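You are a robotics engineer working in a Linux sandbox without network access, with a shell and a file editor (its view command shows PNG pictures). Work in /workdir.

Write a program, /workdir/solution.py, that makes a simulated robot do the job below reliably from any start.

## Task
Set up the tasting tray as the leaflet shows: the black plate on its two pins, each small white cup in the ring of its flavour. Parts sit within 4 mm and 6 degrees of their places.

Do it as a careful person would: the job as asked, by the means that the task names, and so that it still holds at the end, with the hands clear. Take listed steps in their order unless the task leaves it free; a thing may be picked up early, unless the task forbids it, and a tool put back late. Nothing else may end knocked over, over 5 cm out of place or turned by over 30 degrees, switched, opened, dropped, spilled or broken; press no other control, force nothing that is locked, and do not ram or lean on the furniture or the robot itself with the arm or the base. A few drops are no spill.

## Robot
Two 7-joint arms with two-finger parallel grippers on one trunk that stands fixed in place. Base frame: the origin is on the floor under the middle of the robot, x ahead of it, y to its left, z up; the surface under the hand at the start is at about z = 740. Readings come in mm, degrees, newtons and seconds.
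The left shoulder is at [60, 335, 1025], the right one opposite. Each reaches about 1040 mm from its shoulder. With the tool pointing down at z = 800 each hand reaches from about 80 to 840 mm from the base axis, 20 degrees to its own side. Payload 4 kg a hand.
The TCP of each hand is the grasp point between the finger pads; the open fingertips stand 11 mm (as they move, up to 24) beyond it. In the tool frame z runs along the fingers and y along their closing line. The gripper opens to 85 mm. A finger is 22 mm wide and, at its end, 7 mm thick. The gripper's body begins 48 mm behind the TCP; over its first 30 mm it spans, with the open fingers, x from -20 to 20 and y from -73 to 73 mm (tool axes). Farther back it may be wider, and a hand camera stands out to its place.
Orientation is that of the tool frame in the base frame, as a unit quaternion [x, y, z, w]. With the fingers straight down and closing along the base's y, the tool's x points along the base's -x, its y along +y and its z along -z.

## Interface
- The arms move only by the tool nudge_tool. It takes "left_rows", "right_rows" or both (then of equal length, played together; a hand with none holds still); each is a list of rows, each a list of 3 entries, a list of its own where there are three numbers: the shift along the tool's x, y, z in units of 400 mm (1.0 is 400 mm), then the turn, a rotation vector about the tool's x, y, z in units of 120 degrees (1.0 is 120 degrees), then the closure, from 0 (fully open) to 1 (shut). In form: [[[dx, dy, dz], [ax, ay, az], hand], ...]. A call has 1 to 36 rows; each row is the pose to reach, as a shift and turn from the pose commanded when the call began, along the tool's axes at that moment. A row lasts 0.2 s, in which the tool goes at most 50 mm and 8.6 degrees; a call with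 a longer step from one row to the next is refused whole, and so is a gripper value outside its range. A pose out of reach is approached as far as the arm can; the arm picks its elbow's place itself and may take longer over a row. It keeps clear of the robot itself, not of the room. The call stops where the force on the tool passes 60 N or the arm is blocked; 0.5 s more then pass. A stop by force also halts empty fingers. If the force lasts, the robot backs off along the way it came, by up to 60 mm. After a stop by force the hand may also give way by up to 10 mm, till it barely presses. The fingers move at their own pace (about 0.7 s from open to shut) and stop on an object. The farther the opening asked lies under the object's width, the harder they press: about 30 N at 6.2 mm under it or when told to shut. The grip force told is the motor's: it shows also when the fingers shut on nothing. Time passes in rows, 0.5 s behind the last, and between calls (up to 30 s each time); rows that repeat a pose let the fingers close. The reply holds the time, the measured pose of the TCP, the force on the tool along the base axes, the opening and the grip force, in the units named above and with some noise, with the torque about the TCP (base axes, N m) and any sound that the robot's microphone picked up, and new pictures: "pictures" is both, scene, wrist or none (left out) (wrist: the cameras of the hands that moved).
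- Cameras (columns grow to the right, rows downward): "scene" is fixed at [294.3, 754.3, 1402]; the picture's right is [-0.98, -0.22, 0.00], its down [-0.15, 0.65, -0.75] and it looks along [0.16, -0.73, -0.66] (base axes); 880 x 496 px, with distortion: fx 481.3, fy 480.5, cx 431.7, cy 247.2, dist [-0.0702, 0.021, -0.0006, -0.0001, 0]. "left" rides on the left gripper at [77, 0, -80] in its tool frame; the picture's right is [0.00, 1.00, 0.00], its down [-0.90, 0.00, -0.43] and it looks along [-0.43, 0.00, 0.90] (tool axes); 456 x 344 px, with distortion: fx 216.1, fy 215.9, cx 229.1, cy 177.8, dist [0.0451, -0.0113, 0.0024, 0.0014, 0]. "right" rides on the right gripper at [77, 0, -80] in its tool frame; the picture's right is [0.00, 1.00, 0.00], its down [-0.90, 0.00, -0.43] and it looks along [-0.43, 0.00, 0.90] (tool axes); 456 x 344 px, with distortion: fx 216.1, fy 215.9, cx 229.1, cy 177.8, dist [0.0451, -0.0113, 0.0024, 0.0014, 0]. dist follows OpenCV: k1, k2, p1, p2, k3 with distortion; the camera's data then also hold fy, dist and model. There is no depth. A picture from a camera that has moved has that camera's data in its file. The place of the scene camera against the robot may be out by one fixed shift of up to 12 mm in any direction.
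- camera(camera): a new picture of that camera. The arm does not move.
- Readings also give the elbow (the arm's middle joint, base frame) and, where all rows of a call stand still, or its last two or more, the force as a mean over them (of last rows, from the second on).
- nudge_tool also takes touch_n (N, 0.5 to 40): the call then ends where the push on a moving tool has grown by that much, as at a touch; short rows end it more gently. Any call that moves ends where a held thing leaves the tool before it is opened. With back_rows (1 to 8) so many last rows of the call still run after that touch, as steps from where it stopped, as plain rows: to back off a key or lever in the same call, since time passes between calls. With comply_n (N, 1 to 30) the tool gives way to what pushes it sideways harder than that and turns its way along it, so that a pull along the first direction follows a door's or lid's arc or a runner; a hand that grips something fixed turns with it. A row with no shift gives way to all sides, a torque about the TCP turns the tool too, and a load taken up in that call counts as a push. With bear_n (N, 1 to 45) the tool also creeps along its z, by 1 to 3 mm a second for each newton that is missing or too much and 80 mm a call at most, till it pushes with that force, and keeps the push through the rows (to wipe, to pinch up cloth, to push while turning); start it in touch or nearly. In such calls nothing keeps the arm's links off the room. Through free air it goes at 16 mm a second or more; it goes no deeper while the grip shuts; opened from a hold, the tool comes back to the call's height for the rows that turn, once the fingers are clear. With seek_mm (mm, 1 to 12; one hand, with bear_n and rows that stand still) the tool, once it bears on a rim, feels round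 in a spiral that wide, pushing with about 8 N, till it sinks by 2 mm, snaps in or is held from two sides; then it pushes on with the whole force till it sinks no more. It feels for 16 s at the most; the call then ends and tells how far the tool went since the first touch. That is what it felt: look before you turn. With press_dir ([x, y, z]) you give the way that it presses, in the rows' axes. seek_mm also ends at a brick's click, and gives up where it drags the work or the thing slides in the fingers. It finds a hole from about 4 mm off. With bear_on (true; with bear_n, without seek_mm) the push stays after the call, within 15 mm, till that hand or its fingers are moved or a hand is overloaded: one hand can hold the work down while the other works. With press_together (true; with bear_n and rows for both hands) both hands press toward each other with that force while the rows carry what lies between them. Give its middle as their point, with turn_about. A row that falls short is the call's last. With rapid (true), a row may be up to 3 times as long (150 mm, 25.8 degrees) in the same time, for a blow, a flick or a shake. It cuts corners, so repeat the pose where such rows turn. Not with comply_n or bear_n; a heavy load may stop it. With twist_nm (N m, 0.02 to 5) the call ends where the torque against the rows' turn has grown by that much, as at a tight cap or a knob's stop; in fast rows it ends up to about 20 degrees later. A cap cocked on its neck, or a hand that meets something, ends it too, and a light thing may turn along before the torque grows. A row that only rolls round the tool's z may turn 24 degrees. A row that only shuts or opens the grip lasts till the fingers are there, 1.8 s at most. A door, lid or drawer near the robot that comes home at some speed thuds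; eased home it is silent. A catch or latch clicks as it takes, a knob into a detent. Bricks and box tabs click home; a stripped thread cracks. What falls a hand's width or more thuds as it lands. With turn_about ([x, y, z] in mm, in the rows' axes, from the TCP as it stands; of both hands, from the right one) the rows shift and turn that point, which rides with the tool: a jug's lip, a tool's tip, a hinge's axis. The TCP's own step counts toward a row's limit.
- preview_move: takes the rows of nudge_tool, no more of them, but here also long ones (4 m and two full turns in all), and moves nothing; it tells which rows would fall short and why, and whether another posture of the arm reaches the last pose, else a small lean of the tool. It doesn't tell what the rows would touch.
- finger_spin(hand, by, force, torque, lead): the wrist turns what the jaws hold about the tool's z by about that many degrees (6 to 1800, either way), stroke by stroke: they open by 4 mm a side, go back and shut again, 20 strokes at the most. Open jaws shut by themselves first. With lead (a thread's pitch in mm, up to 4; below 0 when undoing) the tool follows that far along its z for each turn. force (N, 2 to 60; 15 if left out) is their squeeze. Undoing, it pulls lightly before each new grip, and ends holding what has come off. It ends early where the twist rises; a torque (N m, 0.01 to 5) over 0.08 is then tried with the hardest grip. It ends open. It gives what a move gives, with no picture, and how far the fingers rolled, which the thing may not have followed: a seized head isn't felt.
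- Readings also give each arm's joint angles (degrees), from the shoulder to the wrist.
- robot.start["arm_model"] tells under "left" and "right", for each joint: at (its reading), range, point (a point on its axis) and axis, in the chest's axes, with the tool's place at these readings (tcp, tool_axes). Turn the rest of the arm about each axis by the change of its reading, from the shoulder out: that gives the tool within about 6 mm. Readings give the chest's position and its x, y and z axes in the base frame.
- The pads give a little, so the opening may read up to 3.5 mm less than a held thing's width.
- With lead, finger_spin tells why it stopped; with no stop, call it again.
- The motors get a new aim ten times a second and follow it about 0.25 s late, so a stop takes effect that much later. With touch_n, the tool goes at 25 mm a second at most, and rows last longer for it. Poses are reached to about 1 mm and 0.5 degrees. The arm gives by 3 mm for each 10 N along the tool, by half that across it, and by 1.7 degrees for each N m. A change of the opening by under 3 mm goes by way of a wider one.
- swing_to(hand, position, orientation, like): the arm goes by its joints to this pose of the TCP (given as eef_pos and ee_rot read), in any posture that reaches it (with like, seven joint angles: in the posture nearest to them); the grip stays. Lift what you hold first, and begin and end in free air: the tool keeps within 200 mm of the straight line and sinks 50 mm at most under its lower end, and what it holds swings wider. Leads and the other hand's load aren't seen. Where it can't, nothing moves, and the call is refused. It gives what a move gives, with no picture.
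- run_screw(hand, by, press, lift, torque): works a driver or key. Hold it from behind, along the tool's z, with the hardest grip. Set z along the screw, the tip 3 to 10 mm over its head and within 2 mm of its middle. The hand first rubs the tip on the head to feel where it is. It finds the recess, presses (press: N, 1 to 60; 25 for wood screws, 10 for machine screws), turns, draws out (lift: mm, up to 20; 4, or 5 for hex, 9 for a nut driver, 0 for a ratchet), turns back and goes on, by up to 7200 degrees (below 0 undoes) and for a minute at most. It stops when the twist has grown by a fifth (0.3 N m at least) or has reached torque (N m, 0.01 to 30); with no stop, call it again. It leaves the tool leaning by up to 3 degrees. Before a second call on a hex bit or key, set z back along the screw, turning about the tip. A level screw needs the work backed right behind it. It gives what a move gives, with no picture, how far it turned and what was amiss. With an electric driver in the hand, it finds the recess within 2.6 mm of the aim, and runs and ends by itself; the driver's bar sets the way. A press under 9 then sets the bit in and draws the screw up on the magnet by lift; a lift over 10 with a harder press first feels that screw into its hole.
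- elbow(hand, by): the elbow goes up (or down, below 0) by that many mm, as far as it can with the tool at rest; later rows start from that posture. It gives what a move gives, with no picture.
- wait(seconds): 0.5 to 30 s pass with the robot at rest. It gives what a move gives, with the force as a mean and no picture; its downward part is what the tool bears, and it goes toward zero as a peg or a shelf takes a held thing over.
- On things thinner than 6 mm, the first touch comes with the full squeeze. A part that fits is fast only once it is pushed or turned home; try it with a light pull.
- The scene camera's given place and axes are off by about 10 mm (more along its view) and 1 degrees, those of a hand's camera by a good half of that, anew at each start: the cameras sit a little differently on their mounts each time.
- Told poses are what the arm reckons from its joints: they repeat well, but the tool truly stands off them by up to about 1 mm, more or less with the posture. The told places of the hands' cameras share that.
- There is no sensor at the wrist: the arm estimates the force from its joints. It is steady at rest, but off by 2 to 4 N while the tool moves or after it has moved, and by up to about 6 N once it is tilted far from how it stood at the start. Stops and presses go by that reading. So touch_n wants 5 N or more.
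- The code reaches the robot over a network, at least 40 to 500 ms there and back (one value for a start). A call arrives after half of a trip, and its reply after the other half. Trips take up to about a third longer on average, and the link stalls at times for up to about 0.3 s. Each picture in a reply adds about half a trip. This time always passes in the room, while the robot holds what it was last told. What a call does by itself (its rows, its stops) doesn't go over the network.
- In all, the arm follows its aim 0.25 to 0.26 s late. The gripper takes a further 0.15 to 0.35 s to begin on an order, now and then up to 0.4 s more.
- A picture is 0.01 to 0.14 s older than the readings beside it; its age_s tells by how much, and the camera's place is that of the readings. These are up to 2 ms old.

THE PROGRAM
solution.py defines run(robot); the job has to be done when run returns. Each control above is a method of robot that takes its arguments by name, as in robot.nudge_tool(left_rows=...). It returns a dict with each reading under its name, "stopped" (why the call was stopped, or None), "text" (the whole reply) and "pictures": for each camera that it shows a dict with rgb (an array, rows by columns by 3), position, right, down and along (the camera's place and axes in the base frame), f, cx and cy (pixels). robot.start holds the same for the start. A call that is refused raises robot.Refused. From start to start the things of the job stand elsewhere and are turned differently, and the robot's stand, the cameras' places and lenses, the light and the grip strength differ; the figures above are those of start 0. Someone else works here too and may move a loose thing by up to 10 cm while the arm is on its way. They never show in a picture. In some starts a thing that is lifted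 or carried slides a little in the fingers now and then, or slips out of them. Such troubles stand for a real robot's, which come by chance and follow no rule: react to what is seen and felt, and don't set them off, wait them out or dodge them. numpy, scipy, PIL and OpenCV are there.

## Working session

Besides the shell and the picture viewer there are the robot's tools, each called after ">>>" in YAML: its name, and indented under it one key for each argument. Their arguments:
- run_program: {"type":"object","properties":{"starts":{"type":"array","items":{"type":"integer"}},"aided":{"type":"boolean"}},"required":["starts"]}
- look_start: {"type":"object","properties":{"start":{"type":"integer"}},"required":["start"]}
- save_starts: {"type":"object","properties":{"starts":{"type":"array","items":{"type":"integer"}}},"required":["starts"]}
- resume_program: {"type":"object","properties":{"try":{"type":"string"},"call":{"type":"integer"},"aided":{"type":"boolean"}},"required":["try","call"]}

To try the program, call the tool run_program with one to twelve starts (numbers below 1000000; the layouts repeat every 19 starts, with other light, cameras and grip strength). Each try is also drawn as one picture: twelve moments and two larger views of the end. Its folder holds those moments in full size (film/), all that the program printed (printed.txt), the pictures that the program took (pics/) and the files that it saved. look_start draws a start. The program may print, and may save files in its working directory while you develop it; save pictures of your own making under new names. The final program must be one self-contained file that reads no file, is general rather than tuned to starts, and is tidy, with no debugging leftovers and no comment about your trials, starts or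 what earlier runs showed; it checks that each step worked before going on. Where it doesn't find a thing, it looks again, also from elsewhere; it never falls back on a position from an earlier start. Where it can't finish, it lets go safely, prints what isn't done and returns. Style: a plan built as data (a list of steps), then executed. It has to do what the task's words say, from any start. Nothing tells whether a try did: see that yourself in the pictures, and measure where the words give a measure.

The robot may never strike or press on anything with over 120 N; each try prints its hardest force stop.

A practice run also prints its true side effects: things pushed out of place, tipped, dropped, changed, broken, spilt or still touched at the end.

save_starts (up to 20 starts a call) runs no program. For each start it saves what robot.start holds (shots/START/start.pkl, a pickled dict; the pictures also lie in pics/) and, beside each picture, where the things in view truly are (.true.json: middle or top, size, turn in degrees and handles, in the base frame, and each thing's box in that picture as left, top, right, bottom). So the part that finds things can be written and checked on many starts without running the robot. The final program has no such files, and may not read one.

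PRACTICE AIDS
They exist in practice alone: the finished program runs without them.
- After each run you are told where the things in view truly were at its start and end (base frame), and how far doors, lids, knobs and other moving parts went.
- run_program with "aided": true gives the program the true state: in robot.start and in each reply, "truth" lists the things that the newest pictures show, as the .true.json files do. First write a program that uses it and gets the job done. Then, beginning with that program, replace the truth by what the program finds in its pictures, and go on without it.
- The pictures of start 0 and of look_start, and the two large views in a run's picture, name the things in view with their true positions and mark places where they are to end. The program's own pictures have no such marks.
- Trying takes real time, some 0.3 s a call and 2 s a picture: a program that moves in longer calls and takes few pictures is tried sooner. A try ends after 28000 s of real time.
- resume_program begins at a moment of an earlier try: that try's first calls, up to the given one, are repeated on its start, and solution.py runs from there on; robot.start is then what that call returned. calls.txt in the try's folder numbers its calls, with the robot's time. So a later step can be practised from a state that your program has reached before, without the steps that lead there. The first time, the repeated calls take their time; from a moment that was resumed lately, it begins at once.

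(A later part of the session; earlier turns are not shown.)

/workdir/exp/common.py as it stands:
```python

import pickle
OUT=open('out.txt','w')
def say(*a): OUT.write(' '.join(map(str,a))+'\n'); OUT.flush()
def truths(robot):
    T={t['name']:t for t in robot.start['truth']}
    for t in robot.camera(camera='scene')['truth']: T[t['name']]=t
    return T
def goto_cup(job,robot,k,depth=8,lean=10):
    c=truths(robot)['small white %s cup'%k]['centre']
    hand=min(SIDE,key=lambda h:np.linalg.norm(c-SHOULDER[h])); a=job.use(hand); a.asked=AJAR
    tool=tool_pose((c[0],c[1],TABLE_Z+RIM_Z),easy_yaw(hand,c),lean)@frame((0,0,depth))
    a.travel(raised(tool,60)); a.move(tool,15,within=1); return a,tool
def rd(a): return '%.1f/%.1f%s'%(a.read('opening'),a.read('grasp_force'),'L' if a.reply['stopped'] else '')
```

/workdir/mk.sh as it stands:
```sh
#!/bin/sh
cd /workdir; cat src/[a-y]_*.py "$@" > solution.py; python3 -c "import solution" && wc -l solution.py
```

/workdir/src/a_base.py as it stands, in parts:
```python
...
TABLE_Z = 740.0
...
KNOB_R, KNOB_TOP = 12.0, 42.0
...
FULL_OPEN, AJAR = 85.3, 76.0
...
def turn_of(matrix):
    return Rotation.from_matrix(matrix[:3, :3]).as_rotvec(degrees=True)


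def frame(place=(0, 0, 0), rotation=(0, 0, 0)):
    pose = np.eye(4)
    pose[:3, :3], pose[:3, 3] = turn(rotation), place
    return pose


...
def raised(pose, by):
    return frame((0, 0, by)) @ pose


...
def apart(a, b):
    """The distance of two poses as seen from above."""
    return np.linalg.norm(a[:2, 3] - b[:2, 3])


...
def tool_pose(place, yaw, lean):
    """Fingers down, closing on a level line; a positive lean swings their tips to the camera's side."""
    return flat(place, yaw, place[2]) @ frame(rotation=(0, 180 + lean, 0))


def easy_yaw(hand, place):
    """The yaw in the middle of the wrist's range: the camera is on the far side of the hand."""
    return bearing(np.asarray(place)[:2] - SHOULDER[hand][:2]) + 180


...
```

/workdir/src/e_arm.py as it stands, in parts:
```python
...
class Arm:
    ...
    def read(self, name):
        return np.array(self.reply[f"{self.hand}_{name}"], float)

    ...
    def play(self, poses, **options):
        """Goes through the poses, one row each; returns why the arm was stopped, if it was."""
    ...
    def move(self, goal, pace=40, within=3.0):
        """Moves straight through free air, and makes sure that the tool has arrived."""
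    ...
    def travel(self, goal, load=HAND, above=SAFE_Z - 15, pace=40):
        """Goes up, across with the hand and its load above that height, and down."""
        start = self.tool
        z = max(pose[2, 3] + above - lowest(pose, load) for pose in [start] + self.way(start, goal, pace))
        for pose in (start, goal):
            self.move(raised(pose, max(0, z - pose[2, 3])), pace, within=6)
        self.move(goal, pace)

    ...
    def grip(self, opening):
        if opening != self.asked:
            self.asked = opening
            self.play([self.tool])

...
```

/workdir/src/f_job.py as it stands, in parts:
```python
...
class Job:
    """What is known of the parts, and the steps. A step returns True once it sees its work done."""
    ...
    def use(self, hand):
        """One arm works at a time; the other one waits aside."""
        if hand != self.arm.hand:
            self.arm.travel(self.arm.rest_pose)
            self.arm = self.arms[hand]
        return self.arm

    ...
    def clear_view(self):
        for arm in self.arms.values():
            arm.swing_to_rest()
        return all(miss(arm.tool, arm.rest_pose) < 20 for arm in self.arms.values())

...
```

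```bash
cd /workdir; for d in runs/022_start* runs/020_start*; do echo -n "${d#runs/} $(grep -m1 'ask 0.0' $d/out.txt | awk '{print $5,$6}') | "; done; echo; for r in 010_start1 011_start1 011_start13 013_start1 013_start4 015_start1 015_start39; do echo "=== $r"; grep "^G" runs/$r/out.txt | grep -v shut | cut -c1-420 | head -4; done
```

```text
022_start107 23.5 f43.2 | 022_start11 23.7 f37.9 | 022_start118 23.4 f21.2 | 022_start14 23.6 f29.9 | 022_start16 23.5 f19.2 | 022_start17 23.5 f35.4 | 022_start2 23.6 f20.5 | 022_start3 23.7 f37.1 | 022_start5 23.5 f29.4 | 022_start7 23.5 f32.9 | 022_start8 23.6 f38.5 | 022_start9 23.7 f32.2 | 020_start0 23.5 f29.6 | 020_start1 23.7 f35.0 | 020_start13 23.6 f27.3 | 020_start4 23.5 f43.5 | 
=== 010_start1
G choc 56.0:55.9/0.7(1.5) 55.0:55.6/1.6(1.9) 54.8:55.6/3.3(1.9) up 99 t1 back 99 t1 55.6/2.8
G straw 56.0:56.4/0.2(1.6) 55.5:55.6/0.6(2.0) 54.8:55.1/2.1(1.7) 54.2:54.9/2.2(1.9) 54.0:54.3/2.5(2.4) 53.4:54.3/3.3(1.9) up 0 t0 back 0 t0 54.1/0.2
G green 56.0:56.4/0.0(1.5) 55.5:55.6/0.5(2.1) 54.8:54.9/0.7(1.9) 54.0:54.3/1.8(2.0) 53.4:54.1/2.6(1.7) 53.2:54.1/3.3(1.9) up 99 t0 back 0 t0 52.8/0.0
G mango 56.0:56.4/0.1(1.7) 55.5:55.6/0.6(1.7) 54.8:54.9/1.4(2.1) 54.0:54.3/1.6(2.2) 53.4:53.6/3.1(1.9) 52.8:53.6/4.2(1.9) up 99 t1 back 100 t0 53.6/3.7
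=== 011_start1
G choc 55.5:55.9/0.3(1.5) 55.2:55.6/1.7(1.9) 54.9:55.6/2.6(2.0) w55.6/2.9 w55.6/2.6 up 99 t1 back 100 t0 55.6/2.6
G straw 55.5:55.6/1.0(1.6) 54.9:55.1/1.6(2.0) 54.4:54.9/1.4(1.9) 54.2:54.1/0.0(2.9)L 53.4:53.3/0.2(2.0) 52.6:52.8/1.1(2.1) 52.1:52.5/1.7(1.9) w52.5/1.7 w52.5/1.6 up 100 t0 back 101 t1 52.0/1.9
G green 55.5:55.1/0.4(1.5) 54.4:53.6/3.8(2.1) 52.9:53.6/3.7(2.0) w53.6/3.1 w53.6/4.1 up 73 t5 back -13 t81 52.5/0.1
G mango 55.5:55.1/0.1(1.7) 54.4:54.3/0.1(1.9) 53.6:53.3/0.1(2.0) 52.6:53.3/0.1(1.7) w53.3/0.0 w53.3/0.1 up 0 t0 back 0 t0 52.8/0.1
=== 011_start13
G choc 55.5:55.9/1.5(1.2) 55.2:55.6/2.5(1.6) 54.9:55.6/2.1(2.0) w55.6/2.1 w55.6/2.0 up 100 t0 back 99 t1 55.6/1.7
G straw 55.5:55.6/1.1(1.4) 54.9:55.2/1.1(1.8) 54.5:54.8/1.6(1.9) 54.1:54.8/2.2(1.8) w54.8/1.6 w54.8/2.1 up 99 t0 back 99 t0 54.8/1.7
G green 55.5:55.6/0.7(1.4) 54.9:55.2/0.3(1.6) 54.5:54.8/1.4(1.8) 54.1:54.4/1.8(1.8) 53.7:54.4/1.5(1.7) w54.4/1.8 w54.4/2.0 up 73 t3 back 73 t3 54.4/1.7
G mango 55.5:55.6/0.5(1.4) 54.9:55.6/0.3(1.8) w55.6/0.3 w55.6/0.5 up 80 t0 back 78 t0 55.6/0.7
=== 013_start1
G choc 55.1/12.9(2.3) 54.3/13.0(1.9) w54.3/13.1 54.3/9.3(2.4) 54.3/9.2(1.9) up 100 t0 back 100 t0 54.3/9.1
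G straw 52.5/0.0(2.9)L 52.5/0.0(1.9) w52.5/0.1 52.5/0.1(1.9) 52.5/0.0(2.0) up 0 t0 back 0 t0 52.5/0.1
G green 53.6/6.1(2.3) 52.8/6.1(1.9) w52.8/5.9 53.6/5.5(1.9) 52.5/0.1(2.5)L up 0 t0 back 0 t0 52.5/0.1
G mango 52.8/0.1(2.9)L 52.0/0.1(1.9) w52.0/0.0 52.0/0.0(2.0) 52.0/0.1(1.9) up 0 t0 back 0 t0 52.0/0.0
=== 013_start4
G choc 54.8/9.5(2.0) 55.2/12.2(2.3) w55.2/11.9 54.8/11.6(1.9) 54.8/9.2(1.9) up 99 t0 back 100 t0 54.8/9.1
G straw 53.5/4.4(2.0) 53.5/4.5(1.8) w53.5/4.1 53.5/4.5(1.8) 53.5/4.8(1.8) up 98 t0 back 99 t1 53.5/4.1
G green 53.5/4.3(2.0) 54.0/4.7(1.8) w54.0/5.2 53.5/6.0(2.3) 53.2/4.6(1.8) up 81 t6 back -18 t80 52.0/0.1
G mango 53.2/4.4(2.0) 53.5/4.5(1.8) w53.5/4.5 53.5/4.6(1.8) 53.5/4.8(1.7) up 100 t0 back 99 t0 53.5/4.5
=== 015_start1
G mango 48 790 48.1/6.7(2.8) 49.1/4.5(2.0) 49.1/3.7(2.0) 48.9/5.0(2.0)
G green 47 779 49.1/9.5(3.3) 48.9/8.8(2.4) 49.7/9.7(2.5) 49.1/8.6(2.4)
G straw 46 799 48.4/11.7(2.8) 48.4/9.3(2.5) 48.1/8.8(2.4) 48.1/11.0(2.4)
G choc 51 790 53.6/10.3(2.8) 53.3/8.8(1.9) 53.6/9.4(2.0) 53.6/12.6(1.9)
=== 015_start39
G mango 48 790 51.2/11.1(2.9) 51.2/10.9(2.2) 51.2/10.8(2.7) 50.8/11.4(2.6)
G green 47 779 50.8/13.6(3.3) 50.8/12.6(2.7) 50.4/14.3(2.6) 50.4/12.5(2.7)
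G straw 46 799 49.2/12.9(3.4) 49.2/10.9(2.6) 49.2/12.5(2.2) 49.2/12.6(2.7)
G choc 51 790 54.4/14.0(2.9) 54.4/12.4(2.2) 54.0/12.6(2.2) 54.4/13.6(2.2)
```

```bash
cd /workdir; for d in runs/022_start*; do echo -n "${d#runs/022_} "; awk '{t=$2} $4=="camera"&&p{s+=t-p;n++} {p=t} END{printf "%.2f | ", s/n}' $d/calls.txt; done; echo; grep -h "find_held plate" runs/022_start107/out.txt runs/022_start8/out.txt runs/020_start4/out.txt| grep -o "op[0-9.]* f[0-9.]*" | tr '\n' ' '
cat > exp/e2.py <<'E'
def run(robot):
    job=Job(robot); job.clear_view()
    for k in ('strawberry','green tea','mango'):
        a,tool=goto_cup(job,robot,k); a,tool=goto_cup(job,robot,k) if apart(tool,frame(truths(robot)['small white %s cup'%k]['centre']))>5 else (a,tool)
        o=[]
        for w in (85,66,76,60,85,66):
            a.asked=w; a.play([tool]*3+[raised(tool,4)]*2)
            t0=a.reply['time']; a.asked=49.7; a.play([tool]); s=[rd(a),'(%.1f)'%(a.reply['time']-t0)]
            for j in range(3):
                a.reply=robot.wait(seconds=0.5); s.append(rd(a))
            o.append('%d: '%w+' '.join(s))
            if a.read('grasp_force')<1: break
        say(k[:5],' | '.join(o)); a.grip(76)
E
./mk.sh exp/common.py exp/e2.py
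```

```text
start107 0.28 | start11 0.05 | start118 0.07 | start14 0.13 | start16 0.07 | start17 0.05 | start2 0.30 | start3 0.09 | start5 0.08 | start7 0.22 | start8 0.34 | start9 0.39 | 
op23.5 f42.3 op23.5 f42.9 op23.5 f42.6 op23.5 f42.8 op23.6 f38.2 op23.6 f38.6 op23.6 f38.5 op23.5 f43.8 op23.5 f43.8 op23.5 f44.0 op23.5 f44.1 op23.5 f43.1 op23.5 f44.2 1044 solution.py
```

>>> run_program:
  starts: [107,3,9,1]
  aided: true

```text
start 107: the program ran to its end; ended at 175 s after 112 calls; force stops 0; side effects: none; picture: runs/023_start107/film.png
truly, at the start (base frame, mm): wooden tasting board middle [570.0, 222.0, 767.0], turned 85.0 degrees; black ring plate middle [594.0, 614.0, 761.0], turned 3.0 degrees; small white chocolate cup middle [525.0, -22.0, 779.0], turned 86.0 degrees; small white strawberry cup middle [376.0, 64.0, 780.0], turned -1.0 degrees; small white green tea cup middle [552.0, 61.0, 781.0], turned 159.0 degrees; small white mango cup middle [365.0, 318.0, 782.0], turned -50.0 degrees
truly, at the end (base frame, mm): wooden tasting board middle [570.0, 222.0, 767.0], turned 85.0 degrees; black ring plate middle [594.0, 614.0, 761.0], turned 3.0 degrees; small white chocolate cup middle [525.0, -22.0, 779.0], turned 86.0 degrees; small white strawberry cup middle [377.0, 63.0, 780.0], turned 0.0 degrees; small white green tea cup middle [553.0, 60.0, 781.0], turned 160.0 degrees; small white mango cup middle [365.0, 317.0, 782.0], turned -48.0 degrees; black draw lever middle [554.0, -660.0, 812.0], turned -90.0 degrees; steel draw valve middle [490.0, -660.0, 770.0], turned -90.0 degrees; cream draw lever middle [554.0, -720.0, 812.0], turned -90.0 degrees; steel draw valve middle [490.0, -720.0, 770.0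], turned -90.0 degrees; brown draw lever middle [554.0, -780.0, 812.0], turned -90.0 degrees; green drying board middle [490.0, -720.0, 750.0], turned -90.0 degrees; steel draw valve middle [490.0, -780.0, 770.0], turned -90.0 degrees

start 3: the program ran to its end; ended at 149 s after 112 calls; force stops 0; side effects: taste mango broken; picture: runs/023_start3/film.png
truly, at the start (base frame, mm): wooden tasting board middle [430.0, 11.0, 767.0], turned 84.0 degrees; black ring plate middle [536.0, 292.0, 761.0], turned 56.0 degrees; small white chocolate cup middle [752.0, -217.0, 779.0], turned 172.0 degrees; small white strawberry cup middle [318.0, -156.0, 780.0], turned -149.0 degrees; small white green tea cup middle [510.0, -301.0, 781.0], turned -109.0 degrees; small white mango cup middle [658.0, -55.0, 782.0], turned 135.0 degrees; leaflet middle [823.0, 128.0, 873.0], turned -89.0 degrees
truly, at the end (base frame, mm): wooden tasting board middle [430.0, 11.0, 767.0], turned 84.0 degrees; black ring plate middle [536.0, 292.0, 761.0], turned 56.0 degrees; small white chocolate cup middle [752.0, -217.0, 779.0], turned 172.0 degrees; small white strawberry cup middle [319.0, -155.0, 780.0], turned -152.0 degrees; small white green tea cup middle [511.0, -301.0, 781.0], turned -113.0 degrees; small white mango cup middle [660.0, -55.0, 782.0], turned 136.0 degrees; leaflet middle [823.0, 128.0, 873.0], turned -89.0 degrees; spoon carton middle [870.0, -360.0, 770.0], turned -96.0 degrees

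start 9: the program ran to its end; ended at 192 s after 113 calls; force stops 0; side effects: none; picture: runs/023_start9/film.png
truly, at the start (base frame, mm): wooden tasting board middle [461.0, 255.0, 767.0], turned 4.0 degrees; black ring plate middle [533.0, 529.0, 761.0], turned -46.0 degrees; small white chocolate cup middle [781.0, -76.0, 779.0], turned 175.0 degrees; small white strawberry cup middle [425.0, 1.0, 780.0], turned -69.0 degrees; small white green tea cup middle [736.0, 179.0, 781.0], turned -168.0 degrees; small white mango cup middle [566.0, 71.0, 782.0], turned 50.0 degrees
truly, at the end (base frame, mm): wooden tasting board middle [461.0, 255.0, 767.0], turned 4.0 degrees; black ring plate middle [533.0, 529.0, 761.0], turned -46.0 degrees; small white chocolate cup middle [781.0, -76.0, 779.0], turned 175.0 degrees; small white strawberry cup middle [416.0, -5.0, 780.0], turned -75.0 degrees; small white green tea cup middle [736.0, 179.0, 781.0], turned -167.0 degrees; small white mango cup middle [482.0, 40.0, 782.0], turned 46.0 degrees; black draw lever middle [604.0, -660.0, 812.0], turned -90.0 degrees; steel draw valve middle [540.0, -660.0, 770.0], turned -90.0 degrees; cream draw lever middle [604.0, -720.0, 812.0], turned -90.0 degrees; steel draw valve middle [540.0, -720.0, 770.0], turned -90.0 degrees; green drying board middle [540.0, -720.0, 750.0], turned -90.0 degrees; brown draw lever middle [604.0, -780.0, 812.0], turned -90.0 degrees; steel draw valve middle [540.0, -780.0, 770.0], turned -90.0 degrees

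start 1: the program ran to its end; ended at 119 s after 79 calls; force stops 0; side effects: taste strawberry broken; taste mango broken; picture: runs/023_start1/film.png
truly, at the start (base frame, mm): wooden tasting board middle [684.0, 129.0, 767.0], turned -115.0 degrees; black ring plate middle [610.0, 473.0, 761.0], turned -8.0 degrees; small white chocolate cup middle [481.0, 116.0, 779.0], turned -93.0 degrees; small white strawberry cup middle [724.0, -246.0, 780.0], turned -29.0 degrees; small white green tea cup middle [623.0, -296.0, 781.0], turned -169.0 degrees; small white mango cup middle [788.0, -119.0, 782.0], turned -151.0 degrees
truly, at the end (base frame, mm): wooden tasting board middle [684.0, 129.0, 767.0], turned -115.0 degrees; black ring plate middle [610.0, 473.0, 761.0], turned -8.0 degrees; small white chocolate cup middle [481.0, 116.0, 779.0], turned -93.0 degrees; small white strawberry cup middle [725.0, -246.0, 780.0], turned -30.0 degrees; small white green tea cup middle [625.0, -296.0, 781.0], turned -167.0 degrees; small white mango cup middle [788.0, -118.0, 782.0], turned -151.0 degrees; spoon carton middle [970.0, -310.0, 770.0], turned -96.0 degrees; leaflet middle [965.0, 134.0, 873.0], turned -89.0 degrees
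```

```bash
cd /workdir; for s in 107 3 9 1; do echo == $s; cat runs/023_start$s/out.txt | sed -E 's/ \([0-9.]+\)//g'; done
```

```text
== 107
straw 85: 52.1/9.7 52.1/9.5 52.1/9.7 52.1/9.0 | 66: 52.5/8.8 52.5/9.6 52.5/9.5 52.5/9.6 | 76: 52.5/9.0 52.5/9.3 52.5/9.5 52.5/9.4 | 60: 52.5/8.9 52.5/9.3 52.5/8.6 52.5/9.4 | 85: 52.5/8.6 52.5/8.7 52.5/8.4 52.5/8.6 | 66: 52.5/8.3 52.5/8.7 52.5/8.7 52.5/8.5
green 85: 52.5/9.1 52.5/9.2 52.5/8.5 52.5/9.4 | 66: 52.5/8.9 52.5/9.2 52.5/9.1 52.5/9.0 | 76: 52.5/8.2 52.5/8.5 52.5/8.5 52.5/9.2 | 60: 52.5/9.3 52.5/8.8 52.5/8.5 52.5/9.0 | 85: 52.1/8.4 52.1/8.6 52.1/8.4 52.1/8.6 | 66: 52.5/9.5 52.5/9.2 52.5/8.6 52.5/8.6
mango 85: 52.1/7.7 52.1/7.9 52.1/8.4 52.1/8.4 | 66: 52.1/8.4 52.1/8.0 52.1/8.9 52.1/8.5 | 76: 52.1/8.1 52.1/8.2 52.1/9.0 52.1/8.7 | 60: 52.1/9.1 52.1/9.0 52.1/9.8 52.1/9.2 | 85: 51.7/7.8 52.1/8.6 52.1/8.8 52.1/8.9 | 66: 52.1/9.0 52.1/9.3 52.1/8.9 52.1/9.1
== 3
straw 85: 52.5/8.6 52.2/10.6 52.2/10.1 52.2/9.9 | 66: 52.5/8.8 52.2/10.3 52.2/9.9 52.2/10.4 | 76: 52.5/8.1 52.2/9.6 52.2/10.0 52.2/9.5 | 60: 52.5/10.7 52.2/10.4 52.2/9.8 52.2/10.1 | 85: 52.5/8.1 52.2/9.7 52.2/9.8 52.2/9.9 | 66: 52.2/11.4 52.2/9.0 52.2/9.6 52.2/10.1
green 85: 52.5/9.1 52.2/12.8 52.2/12.2 52.2/12.7 | 66: 52.5/11.2 52.5/10.7 52.5/9.4 52.5/10.5 | 76: 52.5/9.5 52.5/10.1 52.5/9.9 52.5/9.6 | 60: 52.5/11.7 52.5/10.5 52.5/10.7 52.5/9.6 | 85: 52.5/8.8 52.2/12.5 52.2/12.5 52.2/12.0 | 66: 52.2/9.2 52.2/10.5 52.2/10.0 52.2/9.9
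mango 85: 52.5/8.1 52.2/11.9 52.2/12.0 52.2/11.4 | 66: 52.2/11.2 52.2/11.4 52.2/11.4 52.2/11.5 | 76: 52.5/9.1 52.2/10.4 52.2/10.1 52.2/10.1 | 60: 52.2/11.8 52.2/12.7 52.2/11.9 52.2/12.4 | 85: 51.1/13.8 51.4/11.0 51.4/9.8 51.4/9.7 | 66: 50.7/13.3 50.0/0.9 49.6/0.5 49.6/0.7
== 9
straw 85: 52.0/7.6 52.0/8.7 52.0/8.0 52.0/7.9 | 66: 52.0/7.3 52.0/7.9 52.0/8.3 52.0/8.7 | 76: 52.0/6.6 52.0/8.2 52.0/8.4 52.0/8.4 | 60: 51.5/11.0 51.5/9.8 51.5/10.1 51.5/9.6 | 85: 50.7/10.6 51.2/8.5 51.2/8.5 51.2/8.3 | 66: 50.7/10.2 51.2/8.4 51.2/8.6 51.2/8.1
green 85: 50.7/13.2 51.5/6.6 51.5/6.1 51.5/5.9 | 66: 51.5/5.8 51.5/6.1 51.5/6.1 51.5/5.9 | 76: 51.2/9.0 51.5/7.1 51.5/6.7 51.5/7.1 | 60: 51.2/9.2 51.5/6.3 51.5/7.1 51.5/6.6 | 85: 50.7/12.5 51.2/8.5 51.2/7.8 51.2/7.7 | 66: 51.2/8.7 51.2/7.7 51.2/8.2 51.2/7.7
mango 85: 51.2/12.8 52.0/8.4 52.0/8.5 52.0/8.3 | 66: 52.0/7.1 52.0/8.3 52.0/8.9 52.0/8.8 | 76: 52.0/7.4 52.0/8.4 52.0/8.6 52.0/8.6 | 60: 52.0/12.0 51.5/10.8 51.5/11.0 51.5/11.0 | 85: 52.0/8.2 51.5/8.7 51.5/9.0 51.5/8.7 | 66: 52.0/9.4 52.0/8.2 52.0/8.5 52.0/8.9
== 1
straw 85: 52.5/8.7 51.5/11.0 51.5/10.6 51.5/10.8 | 66: 51.2/10.9 51.5/8.7 51.5/8.3 51.5/8.3 | 76: 51.2/11.0 51.5/7.8 51.5/8.0 51.5/7.8 | 60: 46.0/19.7 49.9/0.1 49.9/0.4 49.9/0.1
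green 85: 51.2/12.9 51.5/8.0 51.5/8.7 51.5/8.3 | 66: 51.2/12.4 51.5/9.9 51.5/8.8 51.5/9.4 | 76: 50.7/13.4 51.5/9.5 51.2/8.9 51.2/9.1 | 60: 51.2/9.8 51.5/7.7 51.5/8.1 51.5/7.6 | 85: 50.7/13.2 51.5/8.2 51.5/8.2 51.5/8.3 | 66: 51.2/7.4 51.5/7.7 51.5/8.0 51.5/8.1
mango 85: 50.4/11.7 49.9/0.1 49.9/0.2 49.9/0.0
```

```bash
cd /workdir; for s in 107 3 9 1; do echo == $s; cat runs/023_start$s/out.txt | sed -E 's/\) [^|]*/) /g'; done; grep -n "def run" -A22 runs/017_start1/solution.py | cut -c1-220 | tail -18
```

```text
== 107
straw 85: 52.1/9.7 (1.6) | 66: 52.5/8.8 (1.5) | 76: 52.5/9.0 (1.6) | 60: 52.5/8.9 (1.5) | 85: 52.5/8.6 (1.5) | 66: 52.5/8.3 (1.5) 
green 85: 52.5/9.1 (1.6) | 66: 52.5/8.9 (1.5) | 76: 52.5/8.2 (1.5) | 60: 52.5/9.3 (1.5) | 85: 52.1/8.4 (1.5) | 66: 52.5/9.5 (1.5) 
mango 85: 52.1/7.7 (1.5) | 66: 52.1/8.4 (1.5) | 76: 52.1/8.1 (1.6) | 60: 52.1/9.1 (1.5) | 85: 51.7/7.8 (1.5) | 66: 52.1/9.0 (1.5) 
== 3
straw 85: 52.5/8.6 (1.3) | 66: 52.5/8.8 (1.3) | 76: 52.5/8.1 (1.3) | 60: 52.5/10.7 (1.3) | 85: 52.5/8.1 (1.5) | 66: 52.2/11.4 (1.3) 
green 85: 52.5/9.1 (1.3) | 66: 52.5/11.2 (1.3) | 76: 52.5/9.5 (1.4) | 60: 52.5/11.7 (1.3) | 85: 52.5/8.8 (1.2) | 66: 52.2/9.2 (1.3) 
mango 85: 52.5/8.1 (1.3) | 66: 52.2/11.2 (1.3) | 76: 52.5/9.1 (1.2) | 60: 52.2/11.8 (1.3) | 85: 51.1/13.8 (1.3) | 66: 50.7/13.3 (1.3) 
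== 9
straw 85: 52.0/7.6 (1.6) | 66: 52.0/7.3 (1.6) | 76: 52.0/6.6 (1.6) | 60: 51.5/11.0 (1.6) | 85: 50.7/10.6 (1.6) | 66: 50.7/10.2 (1.6) 
green 85: 50.7/13.2 (1.6) | 66: 51.5/5.8 (1.6) | 76: 51.2/9.0 (1.6) | 60: 51.2/9.2 (1.7) | 85: 50.7/12.5 (1.7) | 66: 51.2/8.7 (3.1) 
mango 85: 51.2/12.8 (1.5) | 66: 52.0/7.1 (1.6) | 76: 52.0/7.4 (1.7) | 60: 52.0/12.0 (1.5) | 85: 52.0/8.2 (1.7) | 66: 52.0/9.4 (1.6) 
== 1
straw 85: 52.5/8.7 (1.4) | 66: 51.2/10.9 (1.4) | 76: 51.2/11.0 (1.5) | 60: 46.0/19.7 (1.6) 
green 85: 51.2/12.9 (1.4) | 66: 51.2/12.4 (1.5) | 76: 50.7/13.4 (1.4) | 60: 51.2/9.8 (1.4) | 85: 50.7/13.2 (1.5) | 66: 51.2/7.4 (1.5) 
mango 85: 50.4/11.7 (1.5) 
64-    for h in SH:
65-        b.last=robot.swing_to(hand=h,position=PARK[h],orientation=list(Rot.from_matrix(ori(180,-12)).as_quat()),like=[0,20,0,85,0,65,0])
66-    def G(o,n=1,turn=0):
67-        t=b.last['time']
68-        b.g[h]=1-o/85.3; up=b.pose(h)[1][2]
69-        r=b.last=robot.nudge_tool(**{h+'_rows':[[[0,0,0],list(up*turn*(i+1)/120),b.g[h]] for i in range(n)]})
70-        return '%.1f/%.1f(%.1f)'%(r[h+'_opening'],r[h+'_grasp_force'],r['time']-t)+('L' if r['stopped'] else '')
71-    def at(k,z):
72-        p=np.array(b.T(k)['centre'][:2]+[z]); yaw=radial(h,p)+180; lean=-15 if stretch(h,p,yaw,0)>450 else 0
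73-        b.move(h,p+[0,0,130],yaw,lean,g=0)
74-        b.move(h,p+[0,0,60],yaw,lean,g=.1,tag='cuphover')
75-        p[:2]=b.T(k)['centre'][:2]; b.move(h,p+[0,0,60],yaw,lean,g=.1)
76-        b.move(h,p,yaw,lean,step=20)
77-        return p,yaw,lean
78-    h='right'
79-    def Q(ops,turn=1.5):
80-        t=b.last['time']; b.g[h]=1-ops[-1]/85.3; up=b.pose(h)[1][2]
81-        r=b.last=robot.nudge_tool(**{h+'_rows':[[[0,0,0],list(up*turn*(i+1)/120),1-o/85.3] for i,o in enumerate(ops)]})
```

```bash
cd /workdir; cat > exp/e3.py <<'E'
def trial(robot,a,tool,w,ask,n=2):
    a.asked=w; a.play([tool]*3+[raised(tool,4)]*2)
    a.asked=ask; a.play([tool]); s=[rd(a)]
    for j in range(n):
        a.reply=robot.wait(seconds=0.5); s.append(rd(a))
    return s
def run(robot):
    job=Job(robot); job.clear_view()
    for i in range(2):
        c=np.array(truths(robot)['black ring plate']['centre']); a=job.use('left'); a.asked=AJAR
        tool=tool_pose((c[0],c[1],TABLE_Z+KNOB_TOP),easy_yaw('left',c),10)@frame((0,0,8))
        a.travel(raised(tool,60)); a.move(tool,15,within=1)
    for ask in (22.6,21.8,20.5):
        say('knob',ask,*['%s,%s'%tuple(x.split('/')[1] for x in trial(robot,a,tool,w,ask,1)) for w in (28,34,44)*4])
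    k='chocolate'
    a,tool=goto_cup(job,robot,k); a,tool=goto_cup(job,robot,k)
    for ask in (54.5,53.5,52):
        say('choc',ask,*[','.join(trial(robot,a,tool,w,ask,1)) for w in (60,66,76)*2])
    for k,ask in (('strawberry',54.5),('green tea',53),('mango',51)):
        a,tool=goto_cup(job,robot,k); a,tool=goto_cup(job,robot,k)
        say(k,ask,*[','.join(trial(robot,a,tool,w,ask,2)) for w in (60,66,76)*2])
        a.grip(76)
E
./mk.sh exp/common.py exp/e3.py
```

```text
1053 solution.py
```

>>> run_program:
  starts: [1,3]
  aided: true

```text
start 1: the program ran to its end; ended at 429 s after 284 calls; force stops 0; side effects: taste chocolate broken; taste green tea broken; taste mango broken; picture: runs/024_start1/film.png
truly, at the start (base frame, mm): wooden tasting board middle [684.0, 129.0, 767.0], turned -115.0 degrees; black ring plate middle [610.0, 473.0, 761.0], turned -8.0 degrees; small white chocolate cup middle [481.0, 116.0, 779.0], turned -93.0 degrees; small white strawberry cup middle [724.0, -246.0, 780.0], turned -29.0 degrees; small white green tea cup middle [623.0, -296.0, 781.0], turned -169.0 degrees; small white mango cup middle [788.0, -119.0, 782.0], turned -151.0 degrees
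truly, at the end (base frame, mm): wooden tasting board middle [684.0, 129.0, 767.0], turned -115.0 degrees; black ring plate middle [615.0, 475.0, 761.0], turned -9.0 degrees; small white chocolate cup middle [484.0, 114.0, 779.0], turned -91.0 degrees; small white strawberry cup middle [724.0, -246.0, 780.0], turned -29.0 degrees; small white green tea cup middle [623.0, -296.0, 781.0], turned -167.0 degrees; small white mango cup middle [788.0, -119.0, 782.0], turned -152.0 degrees; spoon carton middle [970.0, -310.0, 770.0], turned -96.0 degrees; leaflet middle [965.0, 134.0, 873.0], turned -89.0 degrees

start 3: the program ran to its end; ended at 394 s after 287 calls; force stops 0; side effects: taste chocolate broken; taste mango broken; taste plate is still touched; picture: runs/024_start3/film.png
truly, at the start (base frame, mm): wooden tasting board middle [430.0, 11.0, 767.0], turned 84.0 degrees; black ring plate middle [536.0, 292.0, 761.0], turned 56.0 degrees; small white chocolate cup middle [752.0, -217.0, 779.0], turned 172.0 degrees; small white strawberry cup middle [318.0, -156.0, 780.0], turned -149.0 degrees; small white green tea cup middle [510.0, -301.0, 781.0], turned -109.0 degrees; small white mango cup middle [658.0, -55.0, 782.0], turned 135.0 degrees; leaflet middle [823.0, 128.0, 873.0], turned -89.0 degrees
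truly, at the end (base frame, mm): wooden tasting board middle [430.0, 11.0, 767.0], turned 84.0 degrees; black ring plate middle [456.0, 660.0, 1068.0], turned 57.0 degrees; small white chocolate cup middle [678.0, -229.0, 779.0], turned -178.0 degrees; small white strawberry cup middle [318.0, -157.0, 780.0], turned -150.0 degrees; small white green tea cup middle [510.0, -301.0, 781.0], turned -112.0 degrees; small white mango cup middle [659.0, -55.0, 782.0], turned 136.0 degrees; leaflet middle [823.0, 128.0, 873.0], turned -89.0 degrees; spoon carton middle [870.0, -360.0, 770.0], turned -96.0 degrees
```

```bash
cd /workdir; for s in 1 3; do echo == $s; cat runs/024_start$s/out.txt; done
```

```text
== 1
knob 22.6 6.4,6.2 4.1,3.6 3.1,3.7 4.7,4.5 3.0,3.2 3.3,3.1 3.3,3.5 3.4,3.3 3.7,3.2 2.9,3.6 13.2,4.0 3.4,3.5
knob 21.8 9.1,9.9 7.1,6.9 5.8,6.1 6.5,6.5 10.1,10.1 7.2,7.4 6.5,7.4 6.6,6.8 6.1,6.5 10.7,9.2 6.2,7.3 6.5,6.0
knob 20.5 16.3,15.7 16.2,16.3 16.5,17.1 17.1,17.1 16.6,16.2 16.9,16.3 16.0,16.3 16.7,16.8 16.5,16.4 16.6,16.4 17.2,15.8 16.8,16.8
choc 54.5 55.1/3.2,55.1/2.5 55.1/2.9,55.1/2.1 55.1/0.8,55.1/1.2 69.9/0.1,55.1/1.4 55.1/2.9,55.1/2.9 55.1/0.2,55.1/0.9
choc 53.5 54.9/4.6,54.9/4.7 54.3/7.3,54.1/24.9 53.6/1.2,53.6/1.0 64.7/2.3,54.1/0.1 54.1/0.5,54.1/0.0 53.6/1.3,53.6/1.4
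choc 52 53.3/7.2,53.3/7.3 53.3/4.4,53.3/4.4 52.8/12.2,52.0/0.1 52.0/0.0,52.0/0.1 52.0/0.0,52.0/0.1 52.0/0.0,52.0/0.0
strawberry 54.5 54.1/0.0L,54.1/0.0,54.1/0.0 54.1/0.0,54.1/0.0,54.1/0.0 54.1/0.1,54.1/0.0,54.1/0.1 54.1/0.1,54.1/0.3,54.1/0.2 54.3/0.1,54.3/0.1,54.3/0.0 54.3/0.0,54.3/0.1,54.3/0.1
green tea 53 53.6/4.7,53.6/5.0,53.6/5.0 53.3/4.6,53.6/3.5,53.6/4.2 53.3/3.5,53.3/4.1,53.3/3.9 49.9/21.0,53.3/0.1,53.3/0.0 53.3/0.4,53.3/0.1,53.3/0.2 53.3/0.0,53.3/0.1,53.3/0.0
mango 51 48.1/21.8,52.5/0.1,51.5/0.1 51.5/0.0,51.5/0.0,51.5/0.1 51.5/0.0,51.5/0.0,51.5/0.0 51.5/0.0,51.5/0.0,51.5/0.0 51.5/0.1,51.5/0.1,51.5/0.1 50.4/0.1,50.4/0.0,50.4/0.2
== 3
knob 22.6 2.6,2.5 3.2,3.0 3.4,2.8 4.1,4.2 4.0,3.9 3.7,3.8 3.9,4.0 3.6,3.9 3.3,3.5 3.5,3.6 3.5,3.5 3.8,3.7
knob 21.8 7.3,7.1 10.7,10.6 10.6,10.0 10.2,10.1 10.8,9.7 10.0,10.3 7.2,6.5 10.2,9.8 7.6,7.3 7.1,6.8 14.7,7.4 11.9,7.8
knob 20.5 15.0,14.9 14.9,14.1 14.6,15.2 14.2,14.1 14.4,14.6 14.2,14.4 14.4,14.0 14.6,14.8 15.0,14.3 14.0,14.0 14.9,13.8 14.0,14.5
choc 54.5 55.1/2.6,55.1/3.3 55.1/3.8,55.1/3.0 55.1/3.2,55.1/3.1 50.0/16.9,54.4/0.1 54.4/0.0,54.4/0.0 54.4/0.0,54.4/0.1
choc 53.5 53.6/0.0,53.6/0.2 53.6/0.0,53.6/0.1 53.6/0.0,53.6/0.1 53.6/0.1,53.6/0.0 53.6/0.1,53.6/0.1 53.6/0.0,53.6/0.1
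choc 52 52.5/0.2,52.5/0.0 52.5/0.1,52.5/0.1 52.5/0.1,52.5/0.0 52.5/0.0,52.5/0.0 52.5/0.1,52.5/0.0 51.4/0.1,51.4/0.1
strawberry 54.5 52.5/25.7,54.4/0.1,54.4/0.2 54.4/0.0,54.4/0.0,54.4/0.2 54.4/0.0,54.4/0.0,54.4/0.1 54.8/0.1,54.8/0.0,54.8/0.0 54.8/0.0,54.8/0.0,54.8/0.1 54.8/0.0,54.8/0.1,54.8/0.0
green tea 53 54.0/3.4,54.0/3.1,54.0/3.5 54.0/3.4,54.0/3.8,54.0/3.2 54.0/3.1,54.0/3.4,54.0/3.3 52.5/0.0L,52.9/0.0,52.9/0.4 52.9/0.1,52.9/0.3,52.9/0.1 52.9/0.0,52.9/0.0,52.9/0.0
mango 51 53.3/7.3,53.3/6.9,53.3/7.1 52.9/7.0,52.9/6.4,52.9/6.8 51.4/25.0,51.4/0.0,51.4/0.1 51.4/0.1,51.4/0.0,51.4/0.1 51.4/0.1,51.4/0.1,51.4/0.1 51.4/0.0,51.4/0.1,51.4/0.0
```

```bash
cd /workdir; cat > exp/e4.py <<'E'
def run(robot):
    def call(ops,dz):
        n=len(ops); t=T[0]
        r=robot.nudge_tool(right_rows=[[[0,0,dz*(i+1)/400],[0,0,0],1-o/85.3] for i,o in enumerate(ops)]); T[0]=r['time']
        return r['right_opening'],r['right_grasp_force'],r['time']-t
    T=[0]
    for name,w,ops,dz in (('single',66,[49.7],4),('far',85,[49.7],4),('bigmove',85,[49.7],40),('bigmove66',66,[49.7],40),('late',66,[66,66,49.7],10),('short',60,[54.5],4),('ramp',66,[62,58,54,49.7],4),('open',40,[60],4),('shut',85,[10],4),('small',52,[50],4)):
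        o=[];ts=[]
        for i in range(10):
            call([w]*10,-dz*len(ops)/10)
            a,f,t=call(ops,dz); r=robot.wait(seconds=0.5); T[0]=r['time']
            o.append('%.1f%s,%.1f'%(a,'/%.0f'%f if f>.8 else '',r['right_opening'])); ts.append(t-0.2*len(ops))
        say(name,'t%.2f'%np.median(ts),*o)
E
./mk.sh exp/common.py exp/e4.py
```

```text
1044 solution.py
```

>>> run_program:
  starts: [1]
  aided: true

```text
start 1: the program ran to its end; ended at 577 s after 300 calls; force stops 0; side effects: none; picture: runs/025_start1/film.png
truly, at the start (base frame, mm): wooden tasting board middle [684.0, 129.0, 767.0], turned -115.0 degrees; black ring plate middle [610.0, 473.0, 761.0], turned -8.0 degrees; small white chocolate cup middle [481.0, 116.0, 779.0], turned -93.0 degrees; small white strawberry cup middle [724.0, -246.0, 780.0], turned -29.0 degrees; small white green tea cup middle [623.0, -296.0, 781.0], turned -169.0 degrees; small white mango cup middle [788.0, -119.0, 782.0], turned -151.0 degrees
truly, at the end (base frame, mm): wooden tasting board middle [684.0, 129.0, 767.0], turned -115.0 degrees; black ring plate middle [610.0, 473.0, 761.0], turned -8.0 degrees; small white chocolate cup middle [481.0, 116.0, 779.0], turned -93.0 degrees; small white strawberry cup middle [724.0, -246.0, 780.0], turned -29.0 degrees; small white green tea cup middle [623.0, -296.0, 781.0], turned -169.0 degrees; small white mango cup middle [788.0, -119.0, 782.0], turned -151.0 degrees
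```

```bash
cd /workdir; cat runs/025_start1/out.txt
```

```text
single t1.20 49.1,49.1 49.1,49.1 49.1,49.1 49.1,49.1 49.7,49.1 49.7,49.7 49.7,49.7 49.7,49.7 49.7,49.7 49.7,49.7
far t1.30 49.1,49.1 49.1,49.1 49.1,49.1 49.1,49.1 49.1,49.1 49.1,49.1 49.1,49.1 49.1,49.1 49.1,49.1 49.1,49.1
bigmove t1.20 49.1,49.1 49.1,49.1 49.1,49.1 49.1,49.1 49.1,49.1 49.1,49.1 49.1,49.1 49.1,49.1 49.1,49.1 49.1,49.1
bigmove66 t1.25 49.1,49.1 49.1,49.1 49.1,49.1 49.1,49.1 49.7,49.7 49.7,49.7 49.7,49.7 49.7,49.7 49.7,49.7 49.7,49.7
late t1.20 49.7,49.7 49.7,49.7 49.7,49.7 49.7,49.7 49.7,49.7 49.7,49.7 49.7,49.7 49.7,49.7 49.7,49.7 49.7,49.7
short t1.30 54.9,54.9 54.9,54.9 54.9,54.9 54.9,54.9 54.9,54.9 54.9,54.9 54.9,54.9 54.9,54.9 54.9,54.9 54.9,54.9
ramp t0.70 49.7,49.7 49.7,49.7 49.7,49.7 49.1,49.1 49.9,49.9 49.7,49.7 49.1,49.1 49.9,49.9 49.7,49.7 49.1,49.1
open t1.25 60.3,60.3 60.3,60.3 60.3,60.3 60.3,60.3 60.3,60.3 60.3,60.3 60.3,60.3 60.3,60.3 60.3,60.3 60.3,60.3
shut t1.30 10.4,10.4 9.9,9.9 9.9,9.9 9.9,9.9 10.4,10.4 9.6,9.6 9.6,9.6 9.9,9.9 9.6,9.6 9.6,9.6
small t1.35 49.9,49.9 49.9,49.9 49.7,49.7 49.7,49.7 49.7,49.7 49.9,49.9 49.9,49.9 50.4,50.4 49.9,49.9 49.9,49.9
```

```bash
cd /workdir; cat > exp/e5.py <<'E'
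def run(robot):
    job=Job(robot); job.clear_view()
    for i in range(2):
        c=np.array(truths(robot)['black ring plate']['centre']); a=job.use('left'); a.asked=AJAR
        tool=tool_pose((c[0],c[1],TABLE_Z+KNOB_TOP),easy_yaw('left',c),10)@frame((0,0,8))
        a.travel(raised(tool,60)); a.move(tool,15,within=1)
    def call(ops,zs):
        t=a.reply['time']; st=[np.linalg.inv(a.tool)@raised(tool,z) for z in zs]
        a.reply=robot.nudge_tool(left_rows=[[(s[:3,3]/400).tolist(),(turn_of(s)/120).tolist(),1-o/85.3] for s,o in zip(st,ops)])
        return a.reply['time']-t
    for ask in (22.4,19.5):
        for extra in (0,1,2,3,4):
            o=[];ts=[]
            for i in range(7):
                call([ask+20]*3,[0,0,4])
                ops=[ask+16,ask+12,ask+8,ask+4,ask]+[ask]*extra
                ts.append(call(ops,[3,2,1,0,0]+[0]*extra)); f=a.read('grasp_force'); op=a.read('opening')
                a.reply=robot.wait(seconds=0.5); o.append('%s%.1f,%.1f'%('(%.1f)'%op if abs(op-23.7)>0.5 else '',f,a.read('grasp_force')))
            say(ask,extra,'t%.2f'%np.median(ts),*o)
    a.asked=20; a.grip(76); a.move(raised(tool,60))
E
./mk.sh exp/common.py exp/e5.py
```

```text
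1051 solution.py
```

>>> run_program:
  starts: [1]
  aided: true

```text
start 1: the program ran to its end; ended at 383 s after 222 calls; force stops 0; side effects: none; picture: runs/026_start1/film.png
truly, at the start (base frame, mm): wooden tasting board middle [684.0, 129.0, 767.0], turned -115.0 degrees; black ring plate middle [610.0, 473.0, 761.0], turned -8.0 degrees; small white chocolate cup middle [481.0, 116.0, 779.0], turned -93.0 degrees; small white strawberry cup middle [724.0, -246.0, 780.0], turned -29.0 degrees; small white green tea cup middle [623.0, -296.0, 781.0], turned -169.0 degrees; small white mango cup middle [788.0, -119.0, 782.0], turned -151.0 degrees
truly, at the end (base frame, mm): wooden tasting board middle [684.0, 129.0, 767.0], turned -115.0 degrees; black ring plate middle [610.0, 473.0, 761.0], turned -9.0 degrees; small white chocolate cup middle [481.0, 116.0, 779.0], turned -93.0 degrees; small white strawberry cup middle [724.0, -246.0, 780.0], turned -29.0 degrees; small white green tea cup middle [623.0, -296.0, 781.0], turned -169.0 degrees; small white mango cup middle [788.0, -119.0, 782.0], turned -151.0 degrees
```

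```bash
cd /workdir; cat runs/026_start1/out.txt
```

```text
22.4 0 t1.90 13.5,7.3 3.8,4.3 5.3,5.6 4.5,4.7 6.4,7.0 5.0,4.8 5.0,4.7
22.4 1 t2.00 3.9,4.7 5.4,5.2 4.3,4.6 5.4,5.1 6.8,7.0 7.3,6.7 5.3,5.2
22.4 2 t2.30 3.9,4.1 7.0,7.6 3.8,4.5 6.9,7.5 6.6,6.5 4.2,4.7 4.6,4.5
22.4 3 t2.50 4.8,4.2 5.3,5.2 5.0,5.3 4.1,4.0 4.7,4.3 4.7,4.7 7.1,7.4
22.4 4 t2.70 7.2,7.1 4.0,4.9 6.9,6.6 4.3,5.0 7.3,7.0 7.1,7.1 5.0,5.7
19.5 0 t2.10 22.0,21.7 22.4,22.4 21.5,21.6 22.3,21.8 22.0,22.6 22.1,22.6 22.5,22.8
19.5 1 t2.40 22.7,22.8 22.4,22.1 22.5,22.2 21.4,21.9 22.8,22.0 22.9,22.9 22.0,22.6
19.5 2 t2.50 22.4,21.6 22.3,22.2 22.5,22.1 22.1,22.3 22.2,22.8 22.3,22.3 22.5,22.3
19.5 3 t2.60 22.8,22.4 22.0,21.4 21.7,21.1 22.5,22.7 22.2,22.4 22.9,22.1 21.4,21.7
19.5 4 t2.90 22.0,22.3 21.7,21.4 22.0,22.5 21.4,21.2 21.6,22.0 21.5,22.0 22.1,22.9
```

```bash
cd /workdir; cat > exp/e6.py <<'E'
def run(robot):
    job=Job(robot); job.clear_view()
    def call(ops,zs):
        t=a.reply['time']; st=[np.linalg.inv(a.tool)@raised(tool,z) for z in zs]
        a.reply=robot.nudge_tool(**{a.hand+'_rows':[[(s[:3,3]/400).tolist(),(turn_of(s)/120).tolist(),1-o/85.3] for s,o in zip(st,ops)]})
        return a.reply['time']-t
    for k in ('strawberry','green tea','mango'):
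        a,tool=goto_cup(job,robot,k); a,tool=goto_cup(job,robot,k)
        o=[]
        for ops in VAR:
            call([76]*3,[0,0,4]); t=call(ops,[0]*len(ops)); s=[rd(a),'(%.1f)'%t]
            for j in range(2): a.reply=robot.wait(seconds=0.7)
            s.append(rd(a)); o.append('%d: '%len(ops)+' '.join(s))
            if a.read('grasp_force')<1: break
        say(k[:5],' | '.join(o)); a.asked=50; a.grip(76)
VAR=[[49.0]]*4+[[70,65.5,61,57,53,49.0]]*4
E
./mk.sh exp/common.py exp/e6.py
```

```text
1047 solution.py
```

>>> run_program:
  starts: [1,9]
  aided: true

```text
start 1: the program ran to its end; ended at 145 s after 88 calls; force stops 0; side effects: taste strawberry broken; taste green tea broken; taste mango broken; picture: runs/027_start1/film.png
truly, at the start (base frame, mm): wooden tasting board middle [684.0, 129.0, 767.0], turned -115.0 degrees; black ring plate middle [610.0, 473.0, 761.0], turned -8.0 degrees; small white chocolate cup middle [481.0, 116.0, 779.0], turned -93.0 degrees; small white strawberry cup middle [724.0, -246.0, 780.0], turned -29.0 degrees; small white green tea cup middle [623.0, -296.0, 781.0], turned -169.0 degrees; small white mango cup middle [788.0, -119.0, 782.0], turned -151.0 degrees
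truly, at the end (base frame, mm): wooden tasting board middle [684.0, 129.0, 767.0], turned -115.0 degrees; black ring plate middle [610.0, 473.0, 761.0], turned -8.0 degrees; small white chocolate cup middle [481.0, 116.0, 779.0], turned -93.0 degrees; small white strawberry cup middle [725.0, -246.0, 780.0], turned -29.0 degrees; small white green tea cup middle [624.0, -297.0, 781.0], turned -167.0 degrees; small white mango cup middle [788.0, -118.0, 782.0], turned -154.0 degrees; spoon carton middle [970.0, -310.0, 770.0], turned -96.0 degrees; leaflet middle [965.0, 134.0, 873.0], turned -89.0 degrees

start 9: the program ran to its end; ended at 189 s after 103 calls; force stops 0; side effects: taste strawberry broken; taste mango broken; picture: runs/027_start9/film.png
truly, at the start (base frame, mm): wooden tasting board middle [461.0, 255.0, 767.0], turned 4.0 degrees; black ring plate middle [533.0, 529.0, 761.0], turned -46.0 degrees; small white chocolate cup middle [781.0, -76.0, 779.0], turned 175.0 degrees; small white strawberry cup middle [425.0, 1.0, 780.0], turned -69.0 degrees; small white green tea cup middle [736.0, 179.0, 781.0], turned -168.0 degrees; small white mango cup middle [566.0, 71.0, 782.0], turned 50.0 degrees
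truly, at the end (base frame, mm): wooden tasting board middle [461.0, 255.0, 767.0], turned 4.0 degrees; black ring plate middle [533.0, 529.0, 761.0], turned -46.0 degrees; small white chocolate cup middle [781.0, -76.0, 779.0], turned 175.0 degrees; small white strawberry cup middle [425.0, 1.0, 780.0], turned -69.0 degrees; small white green tea cup middle [737.0, 179.0, 781.0], turned -166.0 degrees; small white mango cup middle [629.0, 147.0, 782.0], turned 53.0 degrees; leaflet middle [913.0, 266.0, 873.0], turned -90.0 degrees; black draw lever middle [604.0, -660.0, 812.0], turned -90.0 degrees; steel draw valve middle [540.0, -660.0, 770.0], turned -90.0 degrees; cream draw lever middle [604.0, -720.0, 812.0], turned -90.0 degrees; steel draw valve middle [540.0, -720.0, 770.0], turned -90.0 degrees; green drying board middle [540.0, -720.0, 750.0], turned -90.0 degrees; brown draw lever middle [604.0, -780.0, 812.0], turned -90.0 degrees; spoon carton middle [920.0, -160.0, 770.0], turned -96.0 degrees; steel draw valve middle [540.0, -780.0, 770.0], turned -90.0 degrees
```

```bash
cd /workdir; cat runs/027_start1/out.txt runs/027_start9/out.txt
```

```text
straw 1: 49.9/12.8 (1.6) 47.6/27.2 | 1: 49.1/0.1 (1.4) 49.1/0.0
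green 1: 51.2/13.7 (1.4) 51.2/11.1 | 1: 51.2/11.9 (1.5) 51.2/12.0 | 1: 51.5/8.2 (1.4) 51.2/9.4 | 1: 50.7/13.8 (1.6) 51.2/10.7 | 6: 49.7/2.2L (3.3) 49.1/1.4 | 6: 49.1/1.4 (2.2) 49.7/1.9 | 6: 49.7/1.7 (2.1) 49.7/1.4 | 6: 48.4/0.0L (4.6) 48.9/0.1
mango 1: 52.0/9.2 (1.6) 51.2/10.9 | 1: 51.5/8.3 (1.4) 51.2/9.3 | 1: 51.5/1.7L (2.8) 49.1/1.0 | 1: 49.7/0.3 (2.2) 49.7/0.9
straw 1: 49.1/12.4 (1.6) 49.9/7.1 | 1: 49.7/12.0 (1.6) 49.1/0.0
green 1: 51.2/11.7 (1.6) 51.2/9.7 | 1: 51.5/7.7 (1.6) 51.2/10.4 | 1: 51.5/9.2 (1.7) 51.5/9.5 | 1: 50.4/12.2 (1.7) 51.2/7.8 | 6: 50.7/6.7 (3.3) 50.7/6.4 | 6: 50.7/6.6 (3.6) 50.4/8.3 | 6: 50.7/6.3 (4.4) 50.4/8.7 | 6: 49.9/10.9 (2.4) 50.4/8.5
mango 1: 50.7/13.5 (1.6) 51.2/9.3 | 1: 51.5/7.4 (1.6) 51.2/9.3 | 1: 51.5/7.1 (1.6) 51.2/10.1 | 1: 50.4/13.8 (1.5) 51.2/8.3 | 6: 59.5/0.1 (4.1) 49.1/1.9 | 6: 45.5/19.3 (2.9) 49.7/0.5
```

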